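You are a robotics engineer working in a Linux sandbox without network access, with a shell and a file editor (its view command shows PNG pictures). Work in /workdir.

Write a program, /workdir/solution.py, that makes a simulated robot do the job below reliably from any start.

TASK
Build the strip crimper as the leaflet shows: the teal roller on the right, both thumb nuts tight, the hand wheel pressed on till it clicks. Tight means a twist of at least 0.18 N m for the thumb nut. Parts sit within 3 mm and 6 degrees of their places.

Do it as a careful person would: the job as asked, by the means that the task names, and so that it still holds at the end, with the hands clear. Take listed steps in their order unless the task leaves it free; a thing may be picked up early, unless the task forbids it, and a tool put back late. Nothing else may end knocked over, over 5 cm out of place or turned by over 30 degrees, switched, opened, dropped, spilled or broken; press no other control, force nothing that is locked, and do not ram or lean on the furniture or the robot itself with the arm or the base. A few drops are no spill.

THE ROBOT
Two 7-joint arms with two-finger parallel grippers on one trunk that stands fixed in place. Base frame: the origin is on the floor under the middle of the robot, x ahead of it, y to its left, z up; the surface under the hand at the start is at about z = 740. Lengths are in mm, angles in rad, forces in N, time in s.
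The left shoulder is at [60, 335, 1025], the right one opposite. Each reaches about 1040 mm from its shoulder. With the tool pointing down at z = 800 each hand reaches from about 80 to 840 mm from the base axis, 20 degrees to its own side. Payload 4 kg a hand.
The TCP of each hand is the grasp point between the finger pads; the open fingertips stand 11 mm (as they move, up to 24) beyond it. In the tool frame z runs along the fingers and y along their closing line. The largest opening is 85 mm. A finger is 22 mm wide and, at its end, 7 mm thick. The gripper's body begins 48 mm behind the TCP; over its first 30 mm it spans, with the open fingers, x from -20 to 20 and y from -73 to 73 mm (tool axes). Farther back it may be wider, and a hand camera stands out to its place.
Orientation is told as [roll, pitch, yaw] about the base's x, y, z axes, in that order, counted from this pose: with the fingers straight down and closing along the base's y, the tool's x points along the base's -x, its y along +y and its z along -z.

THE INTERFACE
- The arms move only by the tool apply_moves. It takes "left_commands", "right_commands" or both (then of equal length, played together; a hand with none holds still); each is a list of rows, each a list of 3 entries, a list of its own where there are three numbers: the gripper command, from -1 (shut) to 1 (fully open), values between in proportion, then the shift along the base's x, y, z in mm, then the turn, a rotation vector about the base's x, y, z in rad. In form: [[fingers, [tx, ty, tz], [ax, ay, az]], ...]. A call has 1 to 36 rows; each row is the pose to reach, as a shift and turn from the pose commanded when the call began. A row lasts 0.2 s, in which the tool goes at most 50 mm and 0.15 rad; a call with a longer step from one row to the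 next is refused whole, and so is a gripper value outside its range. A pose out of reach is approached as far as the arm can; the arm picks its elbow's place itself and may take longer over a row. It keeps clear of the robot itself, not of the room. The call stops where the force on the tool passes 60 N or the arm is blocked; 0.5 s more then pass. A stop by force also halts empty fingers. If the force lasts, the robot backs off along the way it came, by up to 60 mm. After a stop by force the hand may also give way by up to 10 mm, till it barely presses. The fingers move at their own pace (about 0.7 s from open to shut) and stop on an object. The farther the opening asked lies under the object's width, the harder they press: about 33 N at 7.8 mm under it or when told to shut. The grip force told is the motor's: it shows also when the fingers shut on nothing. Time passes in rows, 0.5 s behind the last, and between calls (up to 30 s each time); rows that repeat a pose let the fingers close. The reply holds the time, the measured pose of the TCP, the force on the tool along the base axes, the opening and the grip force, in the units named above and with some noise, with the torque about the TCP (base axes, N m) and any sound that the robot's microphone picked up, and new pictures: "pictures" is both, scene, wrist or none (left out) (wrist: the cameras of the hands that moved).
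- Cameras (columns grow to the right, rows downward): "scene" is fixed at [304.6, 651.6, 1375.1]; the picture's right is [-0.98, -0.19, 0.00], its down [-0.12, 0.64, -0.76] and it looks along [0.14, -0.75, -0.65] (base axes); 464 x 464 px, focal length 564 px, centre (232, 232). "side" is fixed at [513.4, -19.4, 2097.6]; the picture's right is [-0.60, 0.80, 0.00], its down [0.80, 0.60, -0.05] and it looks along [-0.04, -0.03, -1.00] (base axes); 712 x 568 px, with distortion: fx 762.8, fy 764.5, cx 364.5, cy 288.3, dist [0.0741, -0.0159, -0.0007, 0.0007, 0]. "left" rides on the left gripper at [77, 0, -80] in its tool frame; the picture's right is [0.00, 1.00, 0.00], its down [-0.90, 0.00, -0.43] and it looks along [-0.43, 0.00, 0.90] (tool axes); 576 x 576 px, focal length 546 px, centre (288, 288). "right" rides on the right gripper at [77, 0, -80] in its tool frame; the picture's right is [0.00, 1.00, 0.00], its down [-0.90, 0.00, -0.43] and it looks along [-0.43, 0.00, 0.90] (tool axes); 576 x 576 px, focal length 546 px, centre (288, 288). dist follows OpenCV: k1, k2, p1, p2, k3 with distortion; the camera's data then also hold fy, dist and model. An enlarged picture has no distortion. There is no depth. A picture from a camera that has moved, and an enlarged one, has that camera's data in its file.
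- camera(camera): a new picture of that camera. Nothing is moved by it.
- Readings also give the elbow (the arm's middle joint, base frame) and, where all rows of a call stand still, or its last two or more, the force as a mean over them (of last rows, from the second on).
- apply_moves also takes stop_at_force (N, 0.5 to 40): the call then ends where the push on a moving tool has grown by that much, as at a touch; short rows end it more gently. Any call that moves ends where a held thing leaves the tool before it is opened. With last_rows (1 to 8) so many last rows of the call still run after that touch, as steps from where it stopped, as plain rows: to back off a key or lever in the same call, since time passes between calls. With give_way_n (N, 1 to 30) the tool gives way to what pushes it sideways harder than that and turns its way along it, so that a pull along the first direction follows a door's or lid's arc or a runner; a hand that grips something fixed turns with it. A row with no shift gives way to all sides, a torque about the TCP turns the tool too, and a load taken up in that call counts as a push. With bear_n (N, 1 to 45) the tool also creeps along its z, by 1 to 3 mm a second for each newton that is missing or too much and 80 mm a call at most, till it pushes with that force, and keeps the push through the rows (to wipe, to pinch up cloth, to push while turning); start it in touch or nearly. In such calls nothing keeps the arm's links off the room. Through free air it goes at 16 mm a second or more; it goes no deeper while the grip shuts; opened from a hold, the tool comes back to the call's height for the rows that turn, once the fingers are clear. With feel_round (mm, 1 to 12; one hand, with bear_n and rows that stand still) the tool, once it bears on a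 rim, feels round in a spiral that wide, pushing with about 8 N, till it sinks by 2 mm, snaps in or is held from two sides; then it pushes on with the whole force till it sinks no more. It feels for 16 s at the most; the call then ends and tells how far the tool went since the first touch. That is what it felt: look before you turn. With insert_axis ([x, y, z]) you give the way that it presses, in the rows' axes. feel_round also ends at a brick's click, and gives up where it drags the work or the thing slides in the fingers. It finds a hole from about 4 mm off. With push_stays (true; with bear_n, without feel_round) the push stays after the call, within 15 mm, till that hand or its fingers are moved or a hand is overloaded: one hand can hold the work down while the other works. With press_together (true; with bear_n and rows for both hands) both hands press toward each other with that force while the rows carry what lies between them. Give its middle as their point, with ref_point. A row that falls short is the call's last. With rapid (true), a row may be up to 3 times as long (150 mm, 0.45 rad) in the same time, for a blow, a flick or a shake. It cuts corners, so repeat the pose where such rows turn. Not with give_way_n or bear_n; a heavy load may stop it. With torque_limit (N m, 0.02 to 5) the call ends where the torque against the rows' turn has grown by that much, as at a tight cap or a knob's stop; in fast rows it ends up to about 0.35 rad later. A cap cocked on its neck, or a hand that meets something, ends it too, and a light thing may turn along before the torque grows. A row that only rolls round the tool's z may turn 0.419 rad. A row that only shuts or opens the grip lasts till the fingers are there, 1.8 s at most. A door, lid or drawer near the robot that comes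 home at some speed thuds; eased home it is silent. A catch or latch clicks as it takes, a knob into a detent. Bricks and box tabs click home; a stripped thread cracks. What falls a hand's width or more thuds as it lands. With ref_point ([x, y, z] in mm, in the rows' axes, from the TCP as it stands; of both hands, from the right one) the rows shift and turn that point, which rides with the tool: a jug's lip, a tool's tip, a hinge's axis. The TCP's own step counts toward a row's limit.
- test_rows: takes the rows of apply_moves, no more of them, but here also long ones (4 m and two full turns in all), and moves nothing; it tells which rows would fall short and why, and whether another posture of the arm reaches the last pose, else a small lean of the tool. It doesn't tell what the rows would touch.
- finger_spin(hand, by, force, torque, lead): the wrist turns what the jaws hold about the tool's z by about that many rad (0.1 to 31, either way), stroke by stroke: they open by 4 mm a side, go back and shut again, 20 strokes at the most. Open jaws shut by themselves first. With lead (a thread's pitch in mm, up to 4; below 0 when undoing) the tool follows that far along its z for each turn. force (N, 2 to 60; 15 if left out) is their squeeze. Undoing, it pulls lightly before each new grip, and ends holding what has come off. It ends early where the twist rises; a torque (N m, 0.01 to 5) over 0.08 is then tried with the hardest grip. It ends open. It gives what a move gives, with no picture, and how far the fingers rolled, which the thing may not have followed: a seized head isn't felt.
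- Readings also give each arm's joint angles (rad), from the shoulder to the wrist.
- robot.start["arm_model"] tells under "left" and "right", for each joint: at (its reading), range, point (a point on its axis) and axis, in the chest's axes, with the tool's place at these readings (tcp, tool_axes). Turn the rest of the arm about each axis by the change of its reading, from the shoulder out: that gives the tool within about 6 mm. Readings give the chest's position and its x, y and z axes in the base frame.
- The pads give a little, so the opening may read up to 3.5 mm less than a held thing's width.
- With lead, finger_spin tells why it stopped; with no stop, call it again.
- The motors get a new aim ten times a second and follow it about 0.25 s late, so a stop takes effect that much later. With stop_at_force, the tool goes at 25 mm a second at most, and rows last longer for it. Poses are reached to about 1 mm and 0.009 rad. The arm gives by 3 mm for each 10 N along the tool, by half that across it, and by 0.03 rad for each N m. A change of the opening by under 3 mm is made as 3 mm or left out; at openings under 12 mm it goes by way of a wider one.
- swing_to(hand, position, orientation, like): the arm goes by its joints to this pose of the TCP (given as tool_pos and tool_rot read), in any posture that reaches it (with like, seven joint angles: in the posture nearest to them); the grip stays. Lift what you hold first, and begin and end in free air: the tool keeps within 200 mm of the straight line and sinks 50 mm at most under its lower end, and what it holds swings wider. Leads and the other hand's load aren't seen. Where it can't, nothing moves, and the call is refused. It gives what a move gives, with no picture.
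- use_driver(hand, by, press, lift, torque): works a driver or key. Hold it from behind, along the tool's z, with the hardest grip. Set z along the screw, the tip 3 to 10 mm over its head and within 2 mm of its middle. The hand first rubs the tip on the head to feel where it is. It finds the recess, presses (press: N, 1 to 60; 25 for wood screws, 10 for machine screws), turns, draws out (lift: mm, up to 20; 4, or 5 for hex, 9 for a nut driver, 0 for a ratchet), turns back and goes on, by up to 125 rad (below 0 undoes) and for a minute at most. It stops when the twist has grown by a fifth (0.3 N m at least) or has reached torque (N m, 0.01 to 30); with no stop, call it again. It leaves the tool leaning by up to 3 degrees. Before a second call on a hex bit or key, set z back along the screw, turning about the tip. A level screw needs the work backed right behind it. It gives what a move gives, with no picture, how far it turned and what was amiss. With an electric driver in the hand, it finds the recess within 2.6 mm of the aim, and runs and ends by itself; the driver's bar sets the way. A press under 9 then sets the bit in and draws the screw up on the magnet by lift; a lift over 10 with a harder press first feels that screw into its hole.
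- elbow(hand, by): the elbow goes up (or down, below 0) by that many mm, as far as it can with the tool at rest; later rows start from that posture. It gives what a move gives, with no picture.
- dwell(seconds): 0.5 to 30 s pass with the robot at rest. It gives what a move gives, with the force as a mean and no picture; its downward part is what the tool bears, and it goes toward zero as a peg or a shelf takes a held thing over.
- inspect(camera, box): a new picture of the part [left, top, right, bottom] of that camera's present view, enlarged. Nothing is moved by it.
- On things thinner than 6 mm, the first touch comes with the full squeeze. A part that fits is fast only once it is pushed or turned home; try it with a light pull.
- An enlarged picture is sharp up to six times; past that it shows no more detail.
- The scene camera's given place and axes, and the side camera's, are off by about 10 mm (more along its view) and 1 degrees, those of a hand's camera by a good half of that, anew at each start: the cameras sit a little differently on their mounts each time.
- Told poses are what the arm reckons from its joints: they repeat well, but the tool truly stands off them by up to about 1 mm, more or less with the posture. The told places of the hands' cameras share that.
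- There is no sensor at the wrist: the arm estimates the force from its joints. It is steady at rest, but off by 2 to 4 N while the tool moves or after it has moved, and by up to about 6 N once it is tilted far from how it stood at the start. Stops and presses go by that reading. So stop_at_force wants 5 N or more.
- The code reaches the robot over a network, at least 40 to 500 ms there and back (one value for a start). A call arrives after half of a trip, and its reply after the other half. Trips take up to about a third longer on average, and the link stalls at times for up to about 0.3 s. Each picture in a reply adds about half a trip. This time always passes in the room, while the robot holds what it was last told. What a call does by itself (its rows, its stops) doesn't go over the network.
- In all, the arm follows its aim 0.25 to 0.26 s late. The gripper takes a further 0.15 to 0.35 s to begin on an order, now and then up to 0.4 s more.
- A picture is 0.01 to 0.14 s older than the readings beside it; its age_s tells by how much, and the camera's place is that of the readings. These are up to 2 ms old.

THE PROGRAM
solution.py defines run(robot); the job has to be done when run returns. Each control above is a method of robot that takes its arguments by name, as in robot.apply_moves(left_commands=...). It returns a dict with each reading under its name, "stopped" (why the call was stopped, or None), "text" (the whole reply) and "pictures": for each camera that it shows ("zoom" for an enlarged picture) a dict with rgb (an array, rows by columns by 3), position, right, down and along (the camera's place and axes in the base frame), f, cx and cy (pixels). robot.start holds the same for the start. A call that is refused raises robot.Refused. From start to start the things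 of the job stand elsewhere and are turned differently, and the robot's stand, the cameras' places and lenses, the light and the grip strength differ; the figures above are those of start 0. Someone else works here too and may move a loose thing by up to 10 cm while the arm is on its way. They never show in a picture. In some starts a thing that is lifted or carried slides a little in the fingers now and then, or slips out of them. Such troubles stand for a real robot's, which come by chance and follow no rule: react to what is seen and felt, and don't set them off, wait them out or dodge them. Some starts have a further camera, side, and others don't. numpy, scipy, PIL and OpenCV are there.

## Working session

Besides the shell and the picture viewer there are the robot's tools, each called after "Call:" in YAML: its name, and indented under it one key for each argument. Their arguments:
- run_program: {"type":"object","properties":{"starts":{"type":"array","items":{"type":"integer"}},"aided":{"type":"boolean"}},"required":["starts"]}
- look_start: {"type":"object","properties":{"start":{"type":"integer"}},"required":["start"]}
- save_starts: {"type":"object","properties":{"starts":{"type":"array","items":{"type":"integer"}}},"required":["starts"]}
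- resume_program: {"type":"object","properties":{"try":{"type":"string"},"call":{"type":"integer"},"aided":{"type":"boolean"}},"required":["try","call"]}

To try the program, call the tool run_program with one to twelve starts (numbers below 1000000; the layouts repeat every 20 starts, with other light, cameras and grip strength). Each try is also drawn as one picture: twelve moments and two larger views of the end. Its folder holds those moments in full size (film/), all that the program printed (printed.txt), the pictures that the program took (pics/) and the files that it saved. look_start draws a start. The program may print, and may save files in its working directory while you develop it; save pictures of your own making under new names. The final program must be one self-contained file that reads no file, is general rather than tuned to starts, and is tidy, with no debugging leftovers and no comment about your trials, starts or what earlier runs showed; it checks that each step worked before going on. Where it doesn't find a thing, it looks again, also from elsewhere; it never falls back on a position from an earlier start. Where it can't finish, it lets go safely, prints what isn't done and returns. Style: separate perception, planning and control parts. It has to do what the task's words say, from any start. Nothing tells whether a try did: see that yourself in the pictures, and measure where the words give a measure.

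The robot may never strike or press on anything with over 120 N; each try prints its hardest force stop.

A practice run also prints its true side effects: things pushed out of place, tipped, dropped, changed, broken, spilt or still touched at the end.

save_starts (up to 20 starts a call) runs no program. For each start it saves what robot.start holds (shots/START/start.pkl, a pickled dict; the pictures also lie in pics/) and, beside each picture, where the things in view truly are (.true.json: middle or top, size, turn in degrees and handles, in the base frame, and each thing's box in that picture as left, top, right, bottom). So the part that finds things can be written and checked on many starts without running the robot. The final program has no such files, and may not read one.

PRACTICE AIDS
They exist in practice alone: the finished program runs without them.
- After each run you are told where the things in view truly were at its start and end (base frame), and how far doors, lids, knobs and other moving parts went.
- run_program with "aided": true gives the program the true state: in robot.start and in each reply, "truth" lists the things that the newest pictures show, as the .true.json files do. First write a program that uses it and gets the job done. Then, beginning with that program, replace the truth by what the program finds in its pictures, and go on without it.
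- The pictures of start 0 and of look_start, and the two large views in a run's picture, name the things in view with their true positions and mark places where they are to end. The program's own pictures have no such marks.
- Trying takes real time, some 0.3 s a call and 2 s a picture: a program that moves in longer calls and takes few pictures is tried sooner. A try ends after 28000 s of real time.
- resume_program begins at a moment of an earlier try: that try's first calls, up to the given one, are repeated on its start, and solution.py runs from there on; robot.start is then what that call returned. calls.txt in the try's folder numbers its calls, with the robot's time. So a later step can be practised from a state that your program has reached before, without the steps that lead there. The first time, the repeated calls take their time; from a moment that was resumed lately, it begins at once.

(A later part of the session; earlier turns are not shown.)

```bash
cd /workdir; cat src/d_survey.py; cat src/g_planning.py
```

```text
# =============================================================================
# Perception: the camera's mount, and the layout of the table
# =============================================================================

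def measure_mount(picture, opening):
    """The camera's pose in the tool frame, from where the finger pads show; also how well they fit."""
    pads, tool = finger_pads(opening + 0.2), picture.tool
    fits = []
    for nearer in np.arange(-34, 35, 2):
        pose = shifted(tool, nearer * picture.pose[:3, 2])
        _, ray = search_shift(picture, pads, pose, 24, 0.5)
        pose[:3, 3] = picture.eye + ray * carry(inverse(picture.pose), pose[:3, 3])[2]
        pose = fit_pose([picture], pads, pose, [5, 5, 5, 0.01, 0.01, 0.01], [1.5, 1, 0.6, 0.4, 0.3])
        fits.append((edge_score([picture], pads, pose, 0.15), pose))
    score, pose = max(fits, key=lambda fit: fit[0])
    return inverse(pose) @ picture.pose, score


def refine_mount(pictures, shape, pose, screens):
    """Turns a camera about the fingertips until its pictures from several sides agree on a fixture's place."""
    camera, fingers = pictures[0].camera, 5 * Z
    hinges = np.array([Y, np.cross(Y, unit(fingers - camera.mount[:3, 3]))])
    for _ in range(2):
        fits = [settle_flat([picture], shape, round_about(pose), screens) for picture in pictures]
        rows = []
        for picture, (_, seen) in zip(pictures, fits):
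            ray = seen[:3, 3] - picture.eye
            moves = np.cross(hinges @ picture.tool[:3, :3].T, seen[:3, 3] - carry(picture.tool, fingers))
            rows.append(np.c_[np.eye(2), (np.outer(moves[:, 2] / ray[2], ray) - moves)[:, :2].T])
        solution, misfit = np.linalg.lstsq(np.vstack(rows), np.ravel([seen[:2, 3] for _, seen in fits]), rcond=None)[:2]
        if min(score for score, _ in fits) < 0.35 or misfit.sum() > 2.5:
            return False
        camera.mount = turned(camera.mount, solution[2:] @ hinges, fingers)
    return True


def log_colours(picture):
    """Per pixel: the logarithms of red over green and of blue over green, and the brightness."""
    rgb = cv2.GaussianBlur(picture.rgb.astype(np.float32), (0, 0), 1.0) + 8
    return np.dstack([np.log(rgb[..., [0, 2]] / rgb[..., 1:2]), rgb[..., 1]])


def table_tint(pictures):
    """The table's colour in one camera, against which all other colours are judged."""
    spots = np.stack(np.meshgrid(np.arange(290, 620, 6.0), np.arange(-450, 400, 6.0), [TABLE]), -1).reshape(-1, 3)
    samples = []
    for picture in pictures:
        pixels = picture.project(spots)
        column, row = pixels[picture.contains(pixels)].round().astype(int).T
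        samples.append(log_colours(picture)[row, column])
    samples = np.vstack(samples)
    samples = samples[(abs(samples[:, 0] + 0.1) < 0.2) & (abs(samples[:, 1]) < 0.25) & (samples[:, 2] > 70)]
    return np.median(samples[:, :2], 0)


def colour_masks(picture, ignored=()):
    red, blue, light = log_colours(picture).transpose(2, 0, 1)
    red, blue = red - picture.camera.tint[0], blue - picture.camera.tint[1]
    free = ~picture.silhouette([*picture.screens, *ignored])
    table = free & (abs(red + 0.005) < 0.035) & (abs(blue) < 0.04) & (light > 45)
    wood = free & (abs(red - 0.28) < 0.14) & (abs(blue + 0.32) < 0.15)
    level = np.median(np.r_[light[table], 1.35 * light[wood], 160])
    grey = (abs(red - 0.06) < 0.11) & (abs(blue - 0.01) < 0.13)
    paper, burnt_out = grey & ~table & (light > 1.08 * level), picture.rgb.min(2) > 245
    masks = dict(table=table, wood=wood, free=free,
                 teal=(red < -0.25) & (abs(blue + 0.12) < 0.17), blue=(blue > 0.22) & (red < -0.05),
                 red=(red > 0.42) & (blue > -0.15), orange=(red > 0.44) & (blue < -0.3),
                 golden=(blue < -0.33 - 0.6 * np.maximum(red, 0)) & (red < 0.38),
                 black=grey & (light < 0.56 * level) & (red > 0.0),
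                 paper=paper, white=paper | burnt_out, steel=grey & ~table | burnt_out)
    return {name: mask & free for name, mask in masks.items()}


class Plan:
    """A grid over the table, indexed [x, y]."""

    CORNER, SIZE = np.array([100.0, -700.0]), np.array([900, 1400])

    def __init__(self, cell):
        self.cell = cell
        self.shape = tuple(int(n) for n in self.SIZE // cell)

    def lines(self):
        """The cells' x as a column and their y as a row."""
        return [np.float32(corner + self.cell * index)
                for corner, index in zip(self.CORNER, np.indices(self.shape, sparse=True))]

    def spots(self, z):
        return np.dstack(np.broadcast_arrays(*self.lines(), float(z)))

    def cells(self, points):
        index = np.rint((points[..., :2] - self.CORNER) / self.cell).astype(np.int32)
        return np.clip(index[..., 0], 0, self.shape[0] - 1), np.clip(index[..., 1], 0, self.shape[1] - 1)

    def shares(self, pictures, names, z):
        """For each colour, the share of the pictures in which a spot at that height shows it."""
        totals = {name: np.zeros(self.shape, np.float32) for name in ('free', *names)}
        for picture in pictures:
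            pixels = picture.project(self.spots(z)).astype(np.float32)
            for name, total in totals.items():
                total += cv2.remap(picture.masks[name].astype(np.float32), pixels, None, cv2.INTER_LINEAR)
        return [totals[name] / (totals['free'] + 0.05) for name in names]

    def best_match(self, terms, yaws):
        """Where weighted rectangles (share, weight, size, centre) together cover the most of their shares."""
        best = (-np.inf, None)
        for yaw in yaws:
            axes, total = turn(yaw * Z), 0
            for share, weight, size, centre in terms:
                corners = rectangle(*size, centre) @ axes[:2, :2].T / self.cell
                half = int(abs(corners).max()) + 1
                kernel = np.zeros((2 * half + 1, 2 * half + 1), np.float32)
                cv2.fillConvexPoly(kernel, np.rint(16 * (corners[:, ::-1] + half)).astype(np.int32), 1, shift=4)
                total = total + weight * cv2.filter2D(share, -1, kernel / kernel.sum(), borderType=cv2.BORDER_CONSTANT)
            cell = np.array(np.unravel_index(total.argmax(), self.shape))
            best = max(best, (total.max(), frame([*(self.CORNER + self.cell * cell), TABLE], axes)), key=lambda m: m[0])
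        return best[1]


def settle_flat(pictures, shape, poses, screens=()):
    """Fits a thing that stands on the table, from several starts; gives the best score and pose."""
    fits = [(0.0, poses[0])]
    for pose in poses:
        showing = [picture for picture in pictures if len(picture.outline(shape, pose)[0]) > 15]
        if showing:
            pose = fit_pose(showing, shape, pose, [8, 8, 0.3, 0.001, 0.001, 0.1], [8, 5, 3, 2], screens)
            fits.append((edge_score(showing, shape, pose, 1.5, screens), pose))
    return max(fits, key=lambda fit: fit[0])


def round_about(pose):
    return [pose @ frame(step) for step in (0 * X, 9 * X, -9 * X, 9 * Y, -9 * Y)]


def find_leaflet(pictures):
    plan = Plan(4)
    paper, table = plan.shares(pictures, ('paper', 'table'), TABLE)
    terms = [(paper, 1, (420, 9), (0, 7)), (table, 1, (420, 9), (0, -7)), (table, -1, (420, 50), (0, 28))]
    pose = plan.best_match(terms, np.radians(np.arange(-120, -59, 2.5)))
    return settle_flat(pictures, SHAPES['leaflet'], round_about(pose))


def find_slabs(pictures, built):
    """The two cork boards and the base, as the largest patches of wood colour: a score and a pose by name."""
    plan = Plan(4)
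    wood, table, blue = plan.shares(pictures, ('wood', 'table', 'blue'), TABLE + 14)
    cover = np.clip(wood - table, -1, 1)
    poses = []
    for size in ((200, 220), (200, 220), (160, 110)):
        poses.append(plan.best_match([(cover, 1, size, (0, 0))], np.radians(np.arange(-178, 0, 4))))
        local = carry(inverse(poses[-1]), plan.spots(TABLE))
        cover[(abs(local[..., :2]) < np.array(size) / 2 + 3).all(-1)] = -1
    boards = []
    for pose in poses[:2]:
        _, pose = settle_flat(pictures, SHAPES['board'], round_about(pose) + round_about(turned(pose, np.pi / 2 * Z)))
        ways = [pose, turned(pose, np.pi * Z)]
        under_plate = [(1.0, way) for way in ways if blue[plan.cells(carry(way, PLATE_PLACE))] > 0.3]
        boards.append([settle_flat(pictures, SHAPES['roller board'], ways),
                       under_plate[0] if under_plate else settle_flat(pictures, SHAPES['frame board'], ways)])
    (_, frames), (rollers, _) = sorted(boards, key=lambda fits: fits[0][0] - fits[1][0])
    base = shifted(poses[2], BASE_HEIGHT * Z)
    return {'roller board': rollers, 'frame board': frames,
            'base': settle_flat(pictures, SHAPES['base'], round_about(base), [carry(base, part) for part in built])}


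def find_bare_table(pictures):
    """Spots, 10 mm apart, where the table's own top shows."""
    plan = Plan(10)
    bare = (plan.shares(pictures, ('table',), TABLE)[0] > 0.6).astype(np.uint8)
    return plan.spots(TABLE)[cv2.morphologyEx(bare, cv2.MORPH_OPEN, np.ones((5, 5), np.uint8)) > 0][:, :2]
# =============================================================================
# Planning: the world as last seen, grips, viewpoints and routes
# =============================================================================

CARRY_HEIGHT = TABLE + BASE_HEIGHT + NECK_TOP + 14
FREE_HEIGHT = CARRY_HEIGHT + 22
SWING_HEIGHT = TABLE + LEAFLET_RISE
STEEPEST_TILT = 1.02


@dataclass(eq=False)
class Thing:
    name: str
    pose: np.ndarray

    @property
    def kind(self):
        return KINDS[self.name]

    @property
    def place(self):
        return self.pose[:3, 3]

    @property
    def triangles(self):
        return carry(self.pose, SHAPES[self.name].triangles)


class World:
    """What stands where. The poses of built-in parts are kept in the frame of the base."""

    def __init__(self):
        self.fixtures, self.loose, self.built = {}, [], {}
        self.bare_table = None
        self.set_downs = []  # the places where the part of the present step has been set down so far
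        self.reliefs = {}

    @property
    def base(self):
        return self.fixtures['base']

    def parts(self):
        return [*self.loose, *(Thing(part.name, self.base @ part.pose) for part in self.built.values())]

    def things(self, without=None):
        fixtures = [Thing(name, pose) for name, pose in self.fixtures.items()]
        return [thing for thing in fixtures + self.parts() if thing is not without]

    def near(self, name, spot, distance):
        """Whether a part of that name is known within that distance of the spot."""
        return any(part.name == name and np.linalg.norm((part.place - spot)[:2]) < distance for part in self.parts())

    def relief(self, without=None):
        key = np.round([thing.pose[:3] * (100, 100, 100, 2) for thing in self.things(without)]).tobytes()
        if key not in self.reliefs:
            self.reliefs = {**dict(list(self.reliefs.items())[-2:]), key: Relief(self, without)}
        return self.reliefs[key]

    def home(self, seat, spin=0.0):
        """A part's pose at its seat: upright, and straight under the point where it enters."""
        mouth = carry(self.base, (seat.x, seat.y, seat.mouth))
        return frame(mouth + (seat.pose()[2, 3] - seat.mouth) * Z, turn((heading(self.base[:, 0]) + spin) * Z))

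    def screens(self, spot, reach, without=None):
        """The triangles of the things that may hide something within that reach of the spot."""
        found = [thing.triangles for thing in self.things(without)]
        return [triangles for triangles in found
                if (np.maximum(triangles.min((0, 1)) - spot, spot - triangles.max((0, 1)))[:2] < reach).all()]


class Relief:
    """The height of everything on the table, also widened by several margins."""

    PLAN, WALL = Plan(1), 2000

    def __init__(self, world, without=None):
        heights = np.full(self.PLAN.shape, TABLE, np.float32)
        triangles = [thing.triangles for thing in world.things(without) if thing.name != 'leaflet']
        triangles = np.vstack([np.zeros((0, 3, 3)), *triangles])
        tops, corners = triangles[..., 2].max(1), np.rint(16 * (triangles[..., :2] - self.PLAN.CORNER)).astype(np.int32)
        for index in tops.argsort():
            cv2.fillConvexPoly(heights, corners[index, :, ::-1].copy(), max(float(tops[index]), TABLE), shift=4)
        if 'leaflet' in world.fixtures:
            (x, y), to_leaflet = self.PLAN.lines(), np.float32(inverse(world.fixtures['leaflet']))
            across, behind = (row[0] * x + row[1] * y + row[3] for row in to_leaflet[:2])
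            sheet = TABLE + behind * LEAFLET_RISE / LEAFLET_RUN
            heights = np.where(abs(across) < LEAFLET_WIDTH / 2 + 5, np.maximum(heights, sheet), heights)
            heights[(behind > LEAFLET_RUN + 10) | (y < world.bare_table[:, 1].min())] = self.WALL
        self.layers = {0: heights}

    def gaps(self, points, margin):
        """How high the points stand above whatever lies within that margin of them."""
        if margin not in self.layers:
            form = cv2.MORPH_ELLIPSE if margin < 9 else cv2.MORPH_RECT
            self.layers[margin] = cv2.dilate(self.layers[0], cv2.getStructuringElement(form, (2 * margin + 1,) * 2))
        return points[..., 2] - self.layers[margin][self.PLAN.cells(points)]

    def meeting(self, eye, ray, height):
        """The first point of a downward ray that comes within that height of what is under it."""
        points = eye + np.outer(np.arange(TABLE + 120, TABLE - 2, -2) - eye[2], ray / min(ray[2], -1e-3))
        return points[(self.gaps(points, 0) < height + 1).argmax()]

    def hides(self, points, eye):
        """Which points lie behind something as seen from eye."""
        return np.any([self.gaps(points + way * unit(eye - points), 0) < 0 for way in range(4, 70, 5)], 0)

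    def crowding(self, tool, opening, width):
        """The cost of how near the hand comes to things there; infinite if it would touch."""
        fingers, body = (carry(tool, points) for points in gripper_points(opening, width))
        if self.gaps(fingers, 1).min() < 0.25 or self.gaps(body, 4).min() < 3:
            return np.inf
        return (2.0 * (self.gaps(fingers, 4).min() < 0.25) + 0.7 * (self.gaps(fingers, 8).min() < 0.25)
                + 2.0 * (self.gaps(body, 10).min() < 8))

    def resting(self, part):
        """The part's pose at the height where it rests on what is under it, if that is near its measured one."""
        gap = np.percentile(self.gaps(carry(part.pose, part.kind.shape.points), 0), 4)
        return shifted(part.pose, -gap * Z) if abs(gap) < 2.5 else part.pose


@dataclass
class Grip:
    pose: np.ndarray  # of the tool, in the part's frame
    width: float
    opening: float
    cost: float


def spread(length, spacing, most):
    """An odd number of values, evenly spread over that length round zero."""
    half = min(int(length / 2 / spacing), most)
    return np.arange(-half, half + 1) * length / 2 / max(half, 1)


@cache
def face_holds(length, breadth, width):
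    """Tool poses that hold a pair of faces, in their frame (y across them, z along them), and a cost for each."""
    leans = np.outer((0, 0.15, 0.3, 0.45, 0.6, 0.79, 0.96, 1.2, np.pi / 2, 1.95, 2.18, 2.36, 2.55, 2.9, np.pi), (-1, 1))
    lean, x, z, aside, depth = (axis.ravel() for axis in np.meshgrid(
        leans.ravel()[1:-1], spread(0.7 * breadth, 6, 3), spread(0.6 * length, 5, 2), (0, -4, 4, -8, 8), (2.5, 5, 9)))
    poses, offsets = np.tile(np.eye(4), (len(lean), 1, 1)), np.c_[aside, 0 * x, depth - fingertip(width)]
    poses[:, :3, :3] = turn(np.outer(lean, Y)) @ DOWN
    poses[:, :3, 3] = np.c_[x, 0 * x, z] + np.einsum('nij,nj->ni', poses[:, :3, :3], offsets)
    return poses, 3 + 0.07 * aside ** 2 + abs(x) / 12


def face_points(face, breadth, length):
    return carry(face, np.stack(np.meshgrid(spread(breadth, 1.5, 30), 0, spread(length, 0.8, 10)), -1).reshape(-1, 3))


@cache
def grip_table(kind):
    """For each pair of faces of a kind: their distance, points on them, tool poses that hold them, and costs."""
    rows, length = [], np.ptp(kind.band)
    for yaw, width, breadth, cost in kind.sides:
        face = frame(np.mean(kind.band) * Z, turn(yaw * Z))
        poses, costs = face_holds(length, breadth, width)
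        plain = [frame((kind.tip + fingertip(width)) * Z, tool_axes(yaw))]
        plain += [frame(axes=turn(np.pi * X)) @ plain[0]] * kind.reversible
        rows.append((width, face_points(face, breadth, length), np.vstack([plain, face @ poses]),
                     cost + np.r_[np.zeros(len(plain)), costs]))
    for side in (-1, 1):
        face = frame(axes=turn(side * np.pi / 2 * X))
        poses, costs = face_holds(*kind.ends[::-1], kind.height)
        rows.append((kind.height, face_points(face, *kind.ends), face @ poses, costs + 3))
    return rows


def looseness(tools, width, contact):
    """For each tool pose, the cost of how little of a face's points lies between the pads."""
    def extremes(values):
        return np.where(held, values, 99).min(1), np.where(held, values, -99).max(1)

    offsets = contact - tools[:, None, :3, 3]
    across, along = (np.einsum('nkj,nj->nk', offsets, tools[:, :3, axis]) for axis in (0, 2))
    depth = fingertip(width) - along
    held = (depth > 0.4) & (abs(across) < 10.5) & (abs(across) - depth < 7.6)
    (left, right), (shallow, deep) = extremes(across), extremes(depth)
    share = np.hypot(right - left, deep - shallow) / min(np.linalg.norm(np.ptp(contact, axis=0)), 14)
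    costs = 4 * np.maximum(1 - share, 0) + 1.2 * np.maximum(4.5 - deep, 0)
    return np.where((deep > 2.2) & (share > 0.45), costs, np.inf)


def effort(arm, tools):
    """The cost of the arm's posture at each tool pose."""
    tilt = np.arccos(np.clip(-tools[:, 2, 2], -1, 1))
    costs = np.full(len(tools), np.inf)
    upright = tilt < STEEPEST_TILT
    if upright.any():
        poses = tools[upright]
        strain = np.maximum(arm.strain(poses), arm.strain(frame(80 * Z) @ poses))
        costs[upright] = 3 * strain + 0.25 * abs(arm.posture(poses)[4]) + 2 * tilt[upright] ** 2
    for pose, penalty in arm.failed_poses:
        near = np.linalg.norm(tools[:, :3, 3] - pose[:3, 3], axis=1) < 25
        costs += penalty * (near & ((tools[:, :3, :3] * pose[:3, :3]).sum((1, 2)) > 1 + 2 * np.cos(0.5)))
    return costs


def best_target(arm, relief, hold, width, targets):
    """Of the (cost, pose) pairs that `targets` gives, the cheapest at which a tool at `hold` on the part can let go."""
    targets = targets(hold, width)
    tools = np.array([pose for _, pose in targets]).reshape(-1, 4, 4) @ hold
    costs = effort(arm, tools) + [cost for cost, _ in targets]
    best = np.inf, None
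    for index in costs.argsort()[:80]:
        if costs[index] >= best[0]:
            break
        cost = costs[index] + relief.crowding(tools[index], width + 7, width)
        if cost < best[0]:
            best = cost, targets[index][1]
    return best


def possible_grips(arm, relief, part, greatest_lean):
    """Grips on a part, each raised as far as the fingertips need to clear what is under them."""
    kind, pose = part.kind, relief.resting(part)
    for width, contact, holds, costs in grip_table(kind):
        leans = np.arccos(np.clip(abs(holds[:, 2, 2]) if kind.reversible else -holds[:, 2, 2], -1, 1))
        tools = pose @ holds
        slant = abs(tools[:, 2, 1])
        usable = (leans < greatest_lean + 0.01) & (slant < 0.45) & (tools[:, 2, 2] < -np.cos(STEEPEST_TILT))
        if not usable.any():
            continue
        tools, costs = tools[usable], (costs + leans + 10 * slant)[usable] + effort(arm, tools[usable])
        for spare, extra in ((13, 0), (7, 1), (4, 3)):
            fingers = gripper_points(width + spare, width)[0] @ tools[:, :3, :3].transpose(0, 2, 1)
            lifts = np.maximum(0.5 - relief.gaps(fingers + tools[:, None, :3, 3], 1).min(1), 0)
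            raised = tools.copy()
            raised[:, 2, 3] += lifts
            totals = costs + extra + np.minimum(0.5 * lifts, 1.5) + looseness(raised, width, carry(pose, contact))
            for hold, total in zip(inverse(pose) @ raised[np.isfinite(totals)], totals[np.isfinite(totals)]):
                yield Grip(hold, width, width + spare, total)


def best_grip(arm, relief, part, targets, greatest_lean=np.pi):
    """The cheapest grip that can both take the part and set it at one of the targets, or None."""
    kind, pose = part.kind, relief.resting(part)
    best, placing = None, defaultdict(dict)
    for grip in sorted(possible_grips(arm, relief, part, greatest_lean), key=lambda grip: grip.cost):
        bound = best.cost if best else np.inf
        if grip.cost >= bound:
            break
        hold, tool = upended(kind, grip.pose), pose @ grip.pose
        alike = placing[(grip.width, *hold[2 * (kind.period <= np.pi):3, :3].round(2).ravel())]
        place = tuple(inverse(hold)[:3, 3].round())
        if grip.cost + alike.get(place, 0 if len(alike) < 8 else np.inf) >= bound:
            continue
        grip.cost += max(relief.crowding(tool @ frame(-back * Z), grip.opening, grip.width) for back in (0, 20))
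        if grip.cost < bound:
            if place not in alike:
                alike[place] = best_target(arm, relief, hold, grip.width, targets)[0]
            grip.cost += alike[place]
            best = grip if grip.cost < bound else best
    return best


def upended(kind, tool):
    """A tool pose in the part's frame, told from the nearer end if the part is alike at both ends."""
    return frame(axes=turn(np.pi * X)) @ tool if kind.reversible and tool[2, 2] > 0 else tool


def seat_targets(world, seat, leeway=0.0):
    """For any hold, the poses in which a part may be let go at its seat."""
    kind, phase = seat.kind, 0.0
    if kind.name == 'teal roller':
        phase = TOOTH_PITCH / 2 - heading(world.built['yellow roller'].pose[:, 0])
    period = kind.period or np.pi / 12
    targets = [(5 * extra, world.base @ seat.pose(spin, seat.catch + seat.slack + extra))
               for spin in phase + period * np.arange(round(2 * np.pi / period)) for extra in {0, leeway}]
    return lambda hold, width: targets


def free_spots(world, relief, arm, kind, near):
    """Level spots with room for a part, well within the arm's reach, each with a cost."""
    room = 20 + 10 * int(kind.radius / 10)
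    table = np.c_[world.bare_table, np.full(len(world.bare_table), TABLE)]
    table = table[(table[:, 0] > table[:, 0].min() + 60 + room) & (abs(table[:, 1]) < 450)]
    steps = np.arange(room - 100, 101 - room, 10)
    cork = np.stack(np.meshgrid(steps, steps, [8]), -1).reshape(-1, 3)
    spots = np.vstack([table, *(carry(world.fixtures[name], cork) for name in ('roller board', 'frame board'))])
    spots = spots[relief.gaps(spots, room) > -1]
    reach = np.linalg.norm((spots - arm.shoulder)[:, :2], axis=1)
    costs = (np.linalg.norm((spots - near)[:, :2], axis=1) / 150 + ((reach - 440) / 90) ** 2
             + 1.5 * (relief.gaps(spots, 60) < -12) + 1.5 * (relief.gaps(spots, 110) < -70)
             + 3 * sum(np.linalg.norm(spots - used, axis=1) < 50 for used in world.set_downs))
    chosen = []
    for index in costs.argsort():
        if len(chosen) < 6 and all(np.linalg.norm(spots[index] - other) > 60 for _, other in chosen):
            chosen.append((costs[index], spots[index]))
    return chosen


def table_targets(world, relief, arm, kind, near):
    """For any hold, poses to set a part down in: best upright, else on its side, upside down or as it is held."""
    spots, urgency = free_spots(world, relief, arm, kind, near), 1 + len(world.set_downs)

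    def targets(hold, width):
        closing, fingers = unit(hold[:3, 1] * (1, 1, 0)), carry(hold, gripper_points(width + 7, width)[0])
        yaws = np.arange(16) * np.pi / 8
        ways = [(0, np.eye(3), yaws), (30, turn(np.pi * X), yaws[::2]), (45, DOWN @ hold[:3, :3].T, yaws[::2])]
        if kind.height > 10 and abs(hold[2, 1]) < 0.5:
            ways += [(15, np.array([Z, side, np.cross(Z, side)]), np.pi / 2 + np.array([0, np.pi]))
                     for side in (closing, -closing)]
        costs, poses = [], np.zeros((0, 4, 4))
        for (way_cost, axes, yaws), (spot_cost, spot) in product(ways, spots):
            height = -(kind.shape.points @ axes[2]).min()
            drop = max(0, 0.4 - (fingers @ axes[2]).min() - height)
            rotations = turn(np.outer(yaws + heading(spot - arm.shoulder), Z)) @ axes
            poses = np.vstack([poses, [frame(spot + (height + drop) * Z, rotation) for rotation in rotations]])
            costs += [urgency * way_cost + spot_cost + 2.5 * drop] * len(yaws)
        next_hand = poses[:, :3, 3] + poses[:, :3, 2] * (120, 120, 0) + 45 * Z  # where it is for the next grip
        return list(zip(costs + 5 * (relief.gaps(next_hand, 60) < 0), poses))
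    return targets


def best_station(arm, relief, spot, now, opening):
    """The cost and the pose for the tool pointing straight down with its TCP at that spot."""
    tools = np.array([frame(spot, tool_axes(yaw)) for yaw in np.arange(24) * np.pi / 12])
    costs = effort(arm, tools) + 0.3 * np.arccos(np.clip(tools[:, :3, 0] @ now[:3, 0], -1, 1))
    costs += [relief.crowding(tool, opening, opening) for tool in tools]
    return costs.min(), tools[costs.argmin()]


def station(arm, place, yaw, pitch):
    """A tool pose that is given for the left arm, mirrored if this is the right one."""
    return frame(np.array(place) * (1, arm.outward, 1), tool_axes(arm.outward * yaw, pitch * Y))


def thirds_of_a_turn(arm, spot):
    """Three poses of the tool pointing down at that spot, evenly spread round its axis."""
    tools = np.array([frame(spot, tool_axes(yaw)) for yaw in np.arange(24) * np.pi / 12])
    tools = tools[effort(arm, tools).reshape(3, 8).sum(0).argmin()::8]
    return tools[arm.posture(tools)[4].argsort()]


@cache
def view_table():
    """Tool poses that show the origin from close by, with the ray to it and a cost."""
    rows = []
    for tilt in (0 * X, 0.3 * X, -0.3 * X, 0.3 * Y, -0.3 * Y):
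        for yaw in np.arange(16) * np.pi / 8:
            axes = tool_axes(yaw, tilt)
            for ahead, aside in ((0.25, -0.2), (0.25, 0.2), (0.7, -0.25), (0.7, 0.25)):
                ray = axes @ unit([-ahead, aside, 1])
                rows.append((frame(-255 * ray - axes @ CAMERA_MOUNT[:3, 3], axes), ray, 3 * np.linalg.norm(tilt)))
    return [np.array(column) for column in zip(*rows)]


def viewpoint(arm, relief, spot, now, slant, earlier):
    """A tool pose for a look at the spot, about `slant` off the vertical and unlike the earlier rays."""
    poses, rays, costs = view_table()
    poses = frame(spot) @ poses
    swing = np.arccos(np.clip(poses[:, :3, 0] @ now[:3, 0], -1, 1))
    costs = costs + effort(arm, poses) + 0.6 * swing + 5 * abs(np.arccos(-rays[:, 2]) - slant)
    costs += 3 * (relief.gaps(spot + 10 * Z - np.arange(25, 200, 5)[:, None, None] * rays, 4).min(0) < 0)
    for ray in earlier:
        costs += 6 * (rays @ ray > np.cos(0.45))
    for index in costs.argsort():
        points = carry(poses[index], np.vstack(gripper_points(85, 85)))
        if np.isfinite(costs[index]) and points[:, 2].min() > FREE_HEIGHT and relief.gaps(points, 15).min() > 10:
            return poses[index], rays[index]
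    return None, None


def lifted(tool, points, height):
    """The tool pose raised so far that these points of it are above that height."""
    return shifted(tool, max(0, height - carry(tool, points)[:, 2].min()) * Z)


def route(arm, relief, start, roll, goal, points, height, pace):
    """Poses from start to goal, both at a safe height; drawn back toward the shoulder where need be."""
    ways = []
    for back in (0, 60, 130):
        ends = [shifted(pose, back * unit((arm.shoulder - pose[:3, 3]) * (1, 1, 0))
                        * (np.hypot(*(pose[:3, 3] - arm.shoulder)[:2]) > 300 + back)) for pose in (start, goal)]
        way = list(arm.sweep(*ends, roll, pace))
        if back:
            way = [*straight(start, ends[0], pace), *way, *straight(ends[1], goal, pace)]
        way = [lifted(pose, points, height) for pose in way]
        ways.append((min(5, min(relief.gaps(carry(pose, points), 4).min() for pose in way)), way))
        if ways[-1][0] == 5:
            break
    return max(ways, key=lambda entry: entry[0])[1]
```

```bash
cd /workdir; cat src/j_handling.py; cat src/k_job.py; cat src/i_rig.py
```

```text
# =============================================================================
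# Control: picking parts up and setting them down
# =============================================================================

DEAR_GRIP, REGRIP_COST = 20, 15


class Handler:
    def __init__(self, rig, scout, world):
        self.rig, self.scout, self.world = rig, scout, world

    def plans(self, seat, parts, direct):
        """For each of the parts and each hand, the best grip to build it in directly or else to set it down anew."""
        world = self.world
        extra = 0 if direct else REGRIP_COST * (1 + len(world.set_downs))
        for part, hand in product(parts, self.rig.hands):
            relief = world.relief(part)
            if direct:
                grip = best_grip(hand.arm, relief, part, seat_targets(world, seat), seat.kind.lean)
            else:
                grip = best_grip(hand.arm, relief, part, table_targets(world, relief, hand.arm, part.kind, part.place))
            if grip:
                yield grip.cost + extra + 0.5 * (hand is not self.rig.working), hand, part, grip

    def fetch(self, seat):
        """Picks up a part for the seat; one that lies on the crimper goes first."""
        world = self.world
        parts = [part for part in world.loose if part.kind is seat.kind]
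        if not parts:
            raise Lost(f'no {seat.kind.name} was found')
        in_the_way = [part for part in parts if (abs(carry(inverse(world.base), part.place)[:2]) < (90, 65)).all()]
        for choice in (in_the_way, parts):
            plans = list(self.plans(seat, choice, direct=True))
            if all(cost > DEAR_GRIP for cost, *_ in plans):
                plans += self.plans(seat, choice, direct=False)
            if plans:
                _, hand, part, grip = min(plans, key=lambda plan: plan[0])
                with shunning(hand.arm, part.pose @ grip.pose):
                    self.pick(hand, part, grip)
                return
        for part in parts:
            self.scout.forget(part)
        raise Lost(f'the {seat.kind.name} cannot be gripped where it lies')

    def approach(self, hand, part, grip):
        """Brings the open fingers just short of the part, looking twice on the way; gives the part's pose."""
        kind, relief, pictures = part.kind, self.world.relief(part), []
        pose = shifted(part.pose, (relief.resting(part) - part.pose)[:3, 3] / 2)
        screens = self.world.screens(part.place, 40, part)
        goal = pose @ grip.pose
        nearest = carry(inverse(grip.pose), kind.shape.points)[:, 2].min()
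        standoff = (nearest - fingertip(grip.opening) - 8) * goal[:3, 2]
        self.rig.travel(hand, shifted(goal, standoff + 45 * Z))
        hand.set_opening(grip.opening)
        for nearer in (False, True):
            if nearer and not hand.feel(shifted(pose @ grip.pose, standoff), 5, 10):
                raise Setback(f'something is in the way of the {kind.name}')
            pictures.append(hand.look(pose[:3, 3], view_size(kind) * 0.8))
            share, pose = confirm_part(pictures, kind, pose, screens, relief)
            if share < 0.33 or np.linalg.norm(pose[:3, 3] - part.place) > 8:
                self.scout.forget(part)
                raise Lost(f'the {kind.name} is no longer where it was')
        return pose

    def pick(self, hand, part, grip):
        kind, pose = part.kind, self.approach(hand, part, grip)
        self.scout.forget(part)
        goal = pose @ grip.pose
        grazing = self.world.relief().gaps(carry(goal, gripper_points(grip.opening, grip.width)[0]), 0).min() < 2.3
        aim = hand.allowing_for_lag(goal)
        if not hand.feel(shifted(aim, 2.5 * grazing * Z), 2) or grazing and not hand.feel(shifted(aim, -8 * Z)):
            hand.play([shifted(hand.aim, max(1.2, (aim - hand.aim)[2, 3] - 3) * Z)], 1)
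        elif grazing:
            hand.play([aim], 1)
        if np.linalg.norm((hand.pose - goal)[:3, 3]) > 4.5:
            raise Lost(f'the fingers met something beside the {kind.name}')
        held = inverse(upended(kind, inverse(pose) @ hand.pose))
        held[1, 3] = 0
        if not hand.take(Thing(kind.name, held), grip.width):
            raise Lost(f'the fingers missed the {kind.name}')
        self.scout.doubt(kind, part.place)
        self.rig.rise(hand)
        self.check_hold(hand)

    def check_hold(self, hand):
        """Measures how the part sits between the fingers; gives the picture."""
        kind = hand.held.kind
        if not hand.holds():
            raise Lost(f'the {kind.name} slipped out of the fingers')
        picture = hand.look(carry(hand.pose, hand.held.place), view_size(kind) * 0.8)
        share, pose = measure_held(picture, kind, hand.held.pose)
        if share > 0.3:
            hand.held.pose = pose
        return picture

    def target_for(self, hand, targets):
        return best_target(hand.arm, self.world.relief(), inverse(hand.held.pose), hand.width, targets)[1]

    def set_down(self, hand):
        """Sets the held part on a free spot, and measures it there."""
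        kind, world = hand.held.kind, self.world
        target = self.target_for(hand, table_targets(world, world.relief(), hand.arm, kind, hand.pose[:3, 3]))
        if target is None:
            raise Setback(f'there is no place to set the {kind.name} down')
        with shunning(hand.arm, target @ inverse(hand.held.pose)):
            self.rig.travel(hand, target @ inverse(hand.held.pose))
            self.check_hold(hand)
            goal = target @ inverse(hand.held.pose)
            if not hand.feel(shifted(goal, 6 * Z), 4, 8):
                raise Setback(f'the spot for the {kind.name} is not free')
        hand.feel(hand.allowing_for_lag(shifted(goal, -9 * Z)), 0.7, 5)
        hand.let_go()
        world.set_downs.append(target[:3, 3])
        if not self.scout.examine(kind, target[:3, 3]):
            raise Lost(f'the {kind.name} is not where it was set down')
# =============================================================================
# Control: the job
# =============================================================================

ATTEMPTS = 12
TIGHT_TORQUE, FINAL_TORQUE = 0.21, 0.29
PRESS_FORCES = (30, 39)
FAILED_FITS = (ValueError, IndexError, cv2.error)  # raised where a picture shows nothing to fit


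class Job:
    def __init__(self, robot):
        self.world = World()
        self.rig = Rig(robot, self.world)
        self.scout = Scout(self.rig, self.world)
        self.handler = Handler(self.rig, self.scout, self.world)
        self.to_do = list(STEPS)
        self.stale = True

    # ------------------------------------------------------------- putting a part on its seat

    def bring(self, seat):
        """Gets a part onto its seat, setting it down and gripping it anew as often as that takes."""
        for _ in range(7):
            if not self.rig.holder:
                if self.adopt(seat):
                    return
                self.handler.fetch(seat)
            hand = self.rig.holder
            fit = angle_between(hand.held.pose[:3, 2], -Z) < seat.kind.lean + 0.35
            target = self.handler.target_for(hand, seat_targets(self.world, seat, 2.5)) if fit else None
            if target is None:
                self.handler.set_down(hand)
                continue
            with shunning(hand.arm, target @ inverse(hand.held.pose)):
                if self.mount(hand, seat, heading((inverse(self.world.base) @ target)[:, 0])):
                    return
        raise Setback(f'no good grip on the {seat.kind.name} was found')

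    def mount(self, hand, seat, spin):
        """Lowers the held part onto its seat and lets go; false if it has shifted too much for the plan."""
        depth, planned = seat.mouth - seat.floor, hand.held.pose
        low_enough, deepest = seat.catch + seat.slack + 1.5, seat.catch - seat.push / 2

        def tool_at(rise):
            return shifted(self.world.home(seat, spin) @ inverse(hand.held.pose), rise * Z)

        def rise_left():
            return (hand.pose - tool_at(0))[2, 3]

        def views():
            pictures = [self.handler.check_hold(hand), hand.look()]
            for picture in pictures:
                picture.screens += hand.load_screens()
            return pictures

        self.rig.forget_clicks()
        self.rig.travel(hand, tool_at(depth + 10))
        far = views()[1:]
        self.scout.locate_base(far)
        if (np.linalg.norm(deviation(hand.held.pose, planned), axis=1) > (5, 0.15)).any():
            return False
        for attempt in range(3):
            hand.feel(tool_at(depth + 7), 4, 10)
            hand.play([hand.aim], 1)
            self.scout.locate_base(far + views(), reaches=(1.5, 0.8, 0.5, 0.3))
            hand.play(straight(hand.aim, hand.allowing_for_lag(tool_at(depth + 2.5)), 1.5), 2)
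            hand.feel(hand.allowing_for_lag(tool_at(deepest)), force=seat.push)
            if hand.holds() and rise_left() > low_enough:
                hand.feel_round()
                hand.feel(shifted(hand.aim, min(-1, deepest - rise_left()) * Z), force=seat.push)
            if not hand.holds() or rise_left() < low_enough:
                break
            hand.follow(straight(hand.aim, shifted(hand.aim, (depth + 12 - rise_left()) * Z), 3))
            if seat.kind.name == 'teal roller':
                spin += (-1) ** attempt * (attempt + 1) * TOOTH_PITCH / 5
        else:
            self.handler.set_down(hand)
            raise Setback(f'the {seat.label} does not go home')
        hand.let_go()
        self.verify(hand, seat, spin)
        return True

    def verify(self, hand, seat, spin=0.0):
        """Checks in pictures that a part sits on its seat, and notes it as built in."""
        world, kind = self.world, seat.kind
        world.built.pop(seat.label, None)
        self.rig.rise(hand)
        hand.set_opening(max(hand.opening, 60))
        home = world.home(seat, spin)
        spot, size = home[:3, 3], max(100, view_size(kind))
        pictures = [hand.look(spot, size)]
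        for second_look in (False, True):
            if second_look:
                pictures = self.scout.close_views(spot, size) or pictures
                self.scout.locate_base([self.rig.working.look()])
                home = world.home(seat, spin)
            share, pose = measure_built(pictures, kind, home, world.screens(spot, 40), {0, 4, seat.catch})
            if share > SURE and self.note_built(seat, pose):
                return
        if not self.scout.examine(kind, spot) or not self.adopt(seat):
            raise Lost(f'the {seat.label} is not on its seat')

    def note_built(self, seat, pose):
        """Notes a part in that pose as built in, if it is on the seat."""
        kind, local = seat.kind, inverse(self.world.base) @ pose
        if kind.reversible and local[2, 2] < 0:
            local = local @ frame(axes=turn(np.pi * X))
        offset, spin = (local - seat.pose())[:3, 3], heading(local[:, 0])
        highest = 10 if seat.catch else 2
        if (np.hypot(*offset[:2]) > 3.5 or not -2.5 < offset[2] < highest or angle_between(local[:3, 2], Z) > 0.09
                or kind.period >= np.pi and abs(wrap(spin, kind.period)) > 0.09):
            return False
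        self.world.built[seat.label] = Thing(kind.name, seat.pose(spin, offset[2] if seat.catch else 0))
        return True

    def adopt(self, seat):
        """Counts a loose part as built in if it already sits on the seat."""
        for part in self.world.loose:
            if part.kind is seat.kind and self.note_built(seat, part.pose):
                self.world.loose.remove(part)
                return True
        return False

    # ------------------------------------------------------------- making a part fast

    def rise_of(self, seat):
        return (self.world.built[seat.label].pose - seat.pose())[2, 3]

    def stand_over(self, seat, height, opening):
        """Brings a hand over a seated part; gives it, and its pose with the fingertips at that height of the part."""
        def spot():
            return carry(self.world.home(seat), (0, 0, self.rise_of(seat) + height + fingertip(opening)))

        relief = self.world.relief()
        plans = [(*best_station(hand.arm, relief, spot() + 12 * Z, hand.aim, opening), hand) for hand in self.rig.hands]
        _, tool, hand = min(plans, key=lambda plan: plan[0] + 2 * (plan[2] is not self.rig.working))
        self.rig.travel(hand, shifted(tool, 15 * Z))
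        self.scout.locate_base([hand.look()])
        hand.set_opening(opening)
        return hand, hand.allowing_for_lag(frame(spot(), tool[:3, :3]))

    def screw_on(self, seat):
        hand, goal = self.stand_over(seat, -1, 36)
        if not hand.feel(goal, 2):
            raise Setback(f'the fingers met something beside the {seat.label}')
        tight, rise, turns = False, self.rise_of(seat), 0
        for _ in range(6):
            more, tight = hand.spin(2 * np.pi * np.clip(rise + 2 - turns, 1, 4), TIGHT_TORQUE)
            turns += more
            if tight or turns > rise + 3:
                break
            if hand.opening < 30:
                hand.set_opening(36)
            hand.feel(shifted(hand.aim, ((goal - hand.aim)[2, 3] - min(turns, rise)) * Z))
        if tight and turns < rise - 3.5:  # it binds before it is down
            hand.spin(-5, FINAL_TORQUE)
            tight = False
        elif tight:
            hand.spin(1, FINAL_TORQUE)
        hand.set_opening(36)
        self.verify(hand, seat)
        if not tight or self.rise_of(seat) > 3.2:
            raise Setback(f'the {seat.label} is not screwed tight')

    def press_on(self, seat):
        hand, goal = self.stand_over(seat, seat.kind.height / 2, 0)
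        hand.feel(shifted(goal, 3 * Z), 2)
        for force in PRESS_FORCES:
            if not self.rig.clicked:
                hand.feel(shifted(goal, -(self.rise_of(seat) + 16) * Z), 0.9, force)
                hand.follow(straight(hand.aim, shifted(goal, 5 * Z), 3))
        self.verify(hand, seat)
        if self.rise_of(seat) > (2.5 if self.rig.clicked else 0.5):
            raise Setback(f'the {seat.label} has not clicked home')

    # ------------------------------------------------------------- the whole

    def persist(self, label, action, *arguments):
        """Repeats an action until it works, looking round again after anything was lost."""
        for attempt in range(ATTEMPTS):
            try:
                if attempt:
                    self.get_clear()
                return action(*arguments)
            except (Setback, *FAILED_FITS) as setback:
                print(f'{label}: {setback}')
                self.stale |= isinstance(setback, Lost) or attempt % 2 == 1
        raise Setback(f'giving up on the {label}')

    def get_clear(self):
        hand = self.rig.working
        hand.play([hand.aim], 3)
        if not hand.holds():
            hand.set_opening(min(85, max(hand.opening + 5, 14)))
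        self.rig.rise(hand)

    def do_step(self, seat):
        if self.stale or self.scout.missing(seat.kind.name):
            self.scout.survey()
            self.stale = False
        if seat.label not in self.world.built:
            self.bring(seat)
        if seat.kind.name == 'nut':
            self.screw_on(seat)
        elif seat.kind.name == 'wheel':
            self.press_on(seat)

    def build(self):
        while self.to_do:
            self.persist(self.to_do[0].label, self.do_step, self.to_do[0])
            self.to_do.pop(0)
            self.world.set_downs.clear()

    def finish(self):
        """Sets down what is still held and takes the hands clear."""
        if self.rig.holder:
            self.handler.set_down(self.rig.holder)
        self.rig.park(self.rig.working)


def run(robot):
    job = Job(robot)
    with suppress(Setback):
        job.persist('cameras', job.scout.calibrate)
        job.build()
    with suppress(Setback):
        job.persist('way out', job.finish)
    print('Not done: ' + ', '.join(seat.label for seat in job.to_do) if job.to_do else 'The crimper is built.')
# =============================================================================
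# Control: getting about with two arms, and looking round
# =============================================================================

PARKED = (470, 410, 1040), 0.6, 0
SURVEY_VIEWS = (((380, 50, 1090), 0, 0.3), ((520, 50, 1090), 0, 0), ((520, 220, 1090), 0.2, 0),
                ((380, 220, 1090), 0.2, 0.3), ((380, 370, 1090), 0.5, 0.3), ((520, 370, 1090), 0.5, 0))
SURVEY_OFFSETS = np.array([[0, 0, 0], [-25, -45, -40], [-25, 45, -40], [0, 130, 0], [-60, -80, -70]])
SEARCH_ORDER = ('teal roller', 'plate', 'guide', 'wheel', 'yellow roller', 'nut', 'washer', 'spacer', 'pin')


class Rig:
    """Both arms. One works while the other is parked."""

    def __init__(self, robot, world):
        self.world = world
        self.hands = [Hand(robot, side) for side in ('left', 'right')]
        self.working = min(self.hands, key=lambda hand: abs(hand.pose[1, 3]))

    @property
    def holder(self):
        return next((hand for hand in self.hands if hand.held), None)

    @property
    def clicked(self):
        return any(hand.clicked for hand in self.hands)

    def forget_clicks(self):
        for hand in self.hands:
            hand.clicked = False

    def rise(self, hand):
        goal = lifted(hand.aim, hand.points, hand.safe_height)
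        if goal[2, 3] > hand.aim[2, 3] + 1:
            hand.follow(straight(hand.aim, goal, 8 if hand.held else 15), 1)

    def travel(self, hand, goal):
        """Goes at a safe height to the goal, or to the place above it, with the other hand out of the way."""
        if hand is not self.working:
            self.park(self.working)
            self.working = hand
        self.rise(hand)
        if hand.tangled:
            hand.untangle()
        points, height = hand.points, hand.safe_height
        hand.follow(route(hand.arm, self.world.relief(), hand.aim, hand.roll, lifted(goal, points, height),
                          points, height, 25 if hand.held else 38))

    def park(self, hand):
        self.working = hand
        self.travel(hand, station(hand.arm, *PARKED))


class Scout:
    """Uses the hand cameras to keep the world up to date."""

    def __init__(self, rig, world):
        self.rig, self.world = rig, world
        self.surveys = 0
        self.unaligned = list(rig.hands)
        self.old_spots, self.empty_spots = [], []

    def calibrate(self):
        """Measures how each hand's camera sits on its mount, looking at the fingers against three backgrounds."""
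        for hand in sorted(self.rig.hands, key=lambda hand: hand is self.rig.working):
            self.rig.park(hand)
            told_mounts, fits = [], []
            for tool, opening in zip(thirds_of_a_turn(hand.arm, hand.aim[:3, 3]), (60, 45, 68)):
                self.rig.travel(hand, tool)
                hand.set_opening(opening)
                picture = hand.look(carry(hand.pose, (0, 0, 4)), opening + 50)
                told_mounts.append(inverse(hand.reading) @ picture.tool @ hand.camera.told_mount)
                fits.append(measure_mount(picture, hand.opening))
            mount, score = max(fits, key=lambda fit: fit[1])
            if score < 0.5:
                raise Setback(f'the {hand.side} camera does not show the fingers clearly')
            hand.camera.told_mount, hand.camera.mount = mean_pose(told_mounts), mount
            hand.offsets.clear()
            hand.look()
            self.rig.park(hand)

    def survey(self):
        """Looks over the whole table, each time from other places, and measures the parts not yet known."""
        offset = SURVEY_OFFSETS[self.surveys % len(SURVEY_OFFSETS)]
        self.surveys += 1
        pictures = []
        for hand in sorted(self.rig.hands, key=lambda hand: hand is not self.rig.working):
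            self.open_wide(hand)
            own = []
            for place, yaw, pitch in SURVEY_VIEWS:
                self.rig.travel(hand, station(hand.arm, place + offset, yaw, pitch))
                own.append(hand.look())
                own[-1].screens += hand.load_screens()
            if hand.camera.tint is None:
                hand.camera.tint = table_tint(own)
            pictures += own
        self.map_table(pictures)
        for hand in sorted(self.unaligned, key=lambda hand: hand is not self.rig.working):
            self.align_camera(hand)
            self.map_table(pictures)
        self.take_stock(pictures)

    def align_camera(self, hand):
        """Refines the camera's mount by looking down at a nearby fixture from three sides."""
        world = self.world
        for name in sorted(('roller board', 'frame board', 'base'),
                           key=lambda name: np.linalg.norm(world.fixtures[name][:3, 3] - hand.arm.shoulder))[:2]:
            pose, pictures = world.fixtures[name], []
            for tool in thirds_of_a_turn(hand.arm, np.r_[pose[:2, 3], TABLE + 280]):
                self.rig.travel(hand, tool)
                pictures.append(hand.look())
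            if refine_mount(pictures, SHAPES[name], pose, world.screens(pose[:3, 3], 120)):
                break
        self.unaligned.remove(hand)

    def open_wide(self, hand):
        if not hand.held and hand.opening < 80:
            self.rig.rise(hand)
            hand.set_opening(85)

    def map_table(self, pictures):
        world, known = self.world, [part.triangles for part in self.world.parts()]
        found = {name: settle_flat(pictures, SHAPES[name], [pose], known) for name, pose in world.fixtures.items()}
        if found.get('leaflet', [0])[0] < 0.5:
            for picture in pictures:
                picture.masks = colour_masks(picture)
            found['leaflet'] = find_leaflet(pictures)
        for picture in pictures:
            picture.masks = colour_masks(picture, [Thing('leaflet', found['leaflet'][1]).triangles])
        if len(found) == 1 or min(score for score, _ in found.values()) < 0.5:
            for name, fit in find_slabs(pictures, [part.triangles for part in world.built.values()]).items():
                found[name] = max(found.get(name, fit), fit, key=lambda fit: fit[0])
        for name, (score, pose) in found.items():
            if score < (0.45 if name == 'base' else 0.35):
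                raise Setback(f'the {name} was not found')
        for name, (_, pose) in found.items():
            if name not in world.fixtures or np.linalg.norm((pose - world.fixtures[name])[:2, 3]) > 8:
                world.loose = []
            world.fixtures[name] = pose
        world.bare_table = find_bare_table(pictures)

    def take_stock(self, pictures):
        world = self.world
        for part in list(world.loose):
            showing = [picture for picture in pictures if picture.shows(part.place)]
            if len(showing) > 1 and colour_share(showing, part.kind, part.pose, []) < 0.09:
                self.forget(part)
        for name in SEARCH_ORDER:
            missing = self.missing(name)
            if missing <= 0:
                continue
            places = sightings(pictures, KINDS[name], world.parts(), world.relief())
            places += [(0.25, spot) for other, spot in self.old_spots if other == name][-1:]
            if name == 'pin':
                places = with_holes(places, carry(world.fixtures['roller board'], HOLDER_PLACES))
            places.sort(key=lambda place: -place[0] * self.trust(name, place[1]))
            for _, spot in places[:missing + 4]:
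                if self.missing(name) and not world.near(name, spot, 9) and not self.examine(KINDS[name], spot):
                    self.doubt(KINDS[name], spot)

    def forget(self, part):
        """Takes a part off the list of those lying about; should it go missing, its old place is worth a look."""
        self.world.loose.remove(part)
        self.old_spots.append((part.name, part.place))

    def doubt(self, kind, spot):
        """Notes that no such part is there, so that other places are tried sooner."""
        self.empty_spots.append((kind.name, spot))

    def trust(self, name, spot):
        return 0.45 ** sum(other == name and np.linalg.norm(spot - where) < 12 for other, where in self.empty_spots)

    def missing(self, name):
        """How many parts of that name are not accounted for."""
        known = [*self.world.parts(), *(hand.held for hand in self.rig.hands if hand.held)]
        return sum(seat.kind.name == name for seat in STEPS) - sum(part.name == name for part in known)

    def close_views(self, spot, size):
        """Enlarged pictures of a spot from two sides."""
        hands = [hand for hand in self.rig.hands if not hand.held]
        hand = min(hands, key=lambda hand: np.linalg.norm(spot - hand.arm.shoulder) - 60 * (hand is self.rig.working))
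        self.open_wide(hand)
        pictures, rays = [], []
        for slant in (0.33, 0.65):
            pose, ray = viewpoint(hand.arm, self.world.relief(), spot, hand.aim, slant, rays)
            if pose is None:
                return []
            self.rig.travel(hand, pose)
            pictures.append(hand.look(spot, size))
            rays.append(ray)
        return pictures

    def examine(self, kind, spot):
        """Measures a part near that spot and notes it as loose; None if there is none."""
        world, pictures = self.world, self.close_views(spot, view_size(kind))
        if not pictures:
            return None
        share, pose = measure_part(pictures, kind, spot, world.screens(spot, 15), world.relief())
        if share < SURE or world.near(kind.name, pose[:3, 3], 4):
            return None
        world.loose.append(Thing(kind.name, settled(kind, pose)))
        return world.loose[-1]

    def locate_base(self, pictures, **options):
        world = self.world
        share, pose = measure_base(pictures, world.base, [part.triangles for part in world.parts()], **options)
        if share < 0.45:
            raise Lost('the base is no longer where it was')
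        world.fixtures['base'] = pose
```

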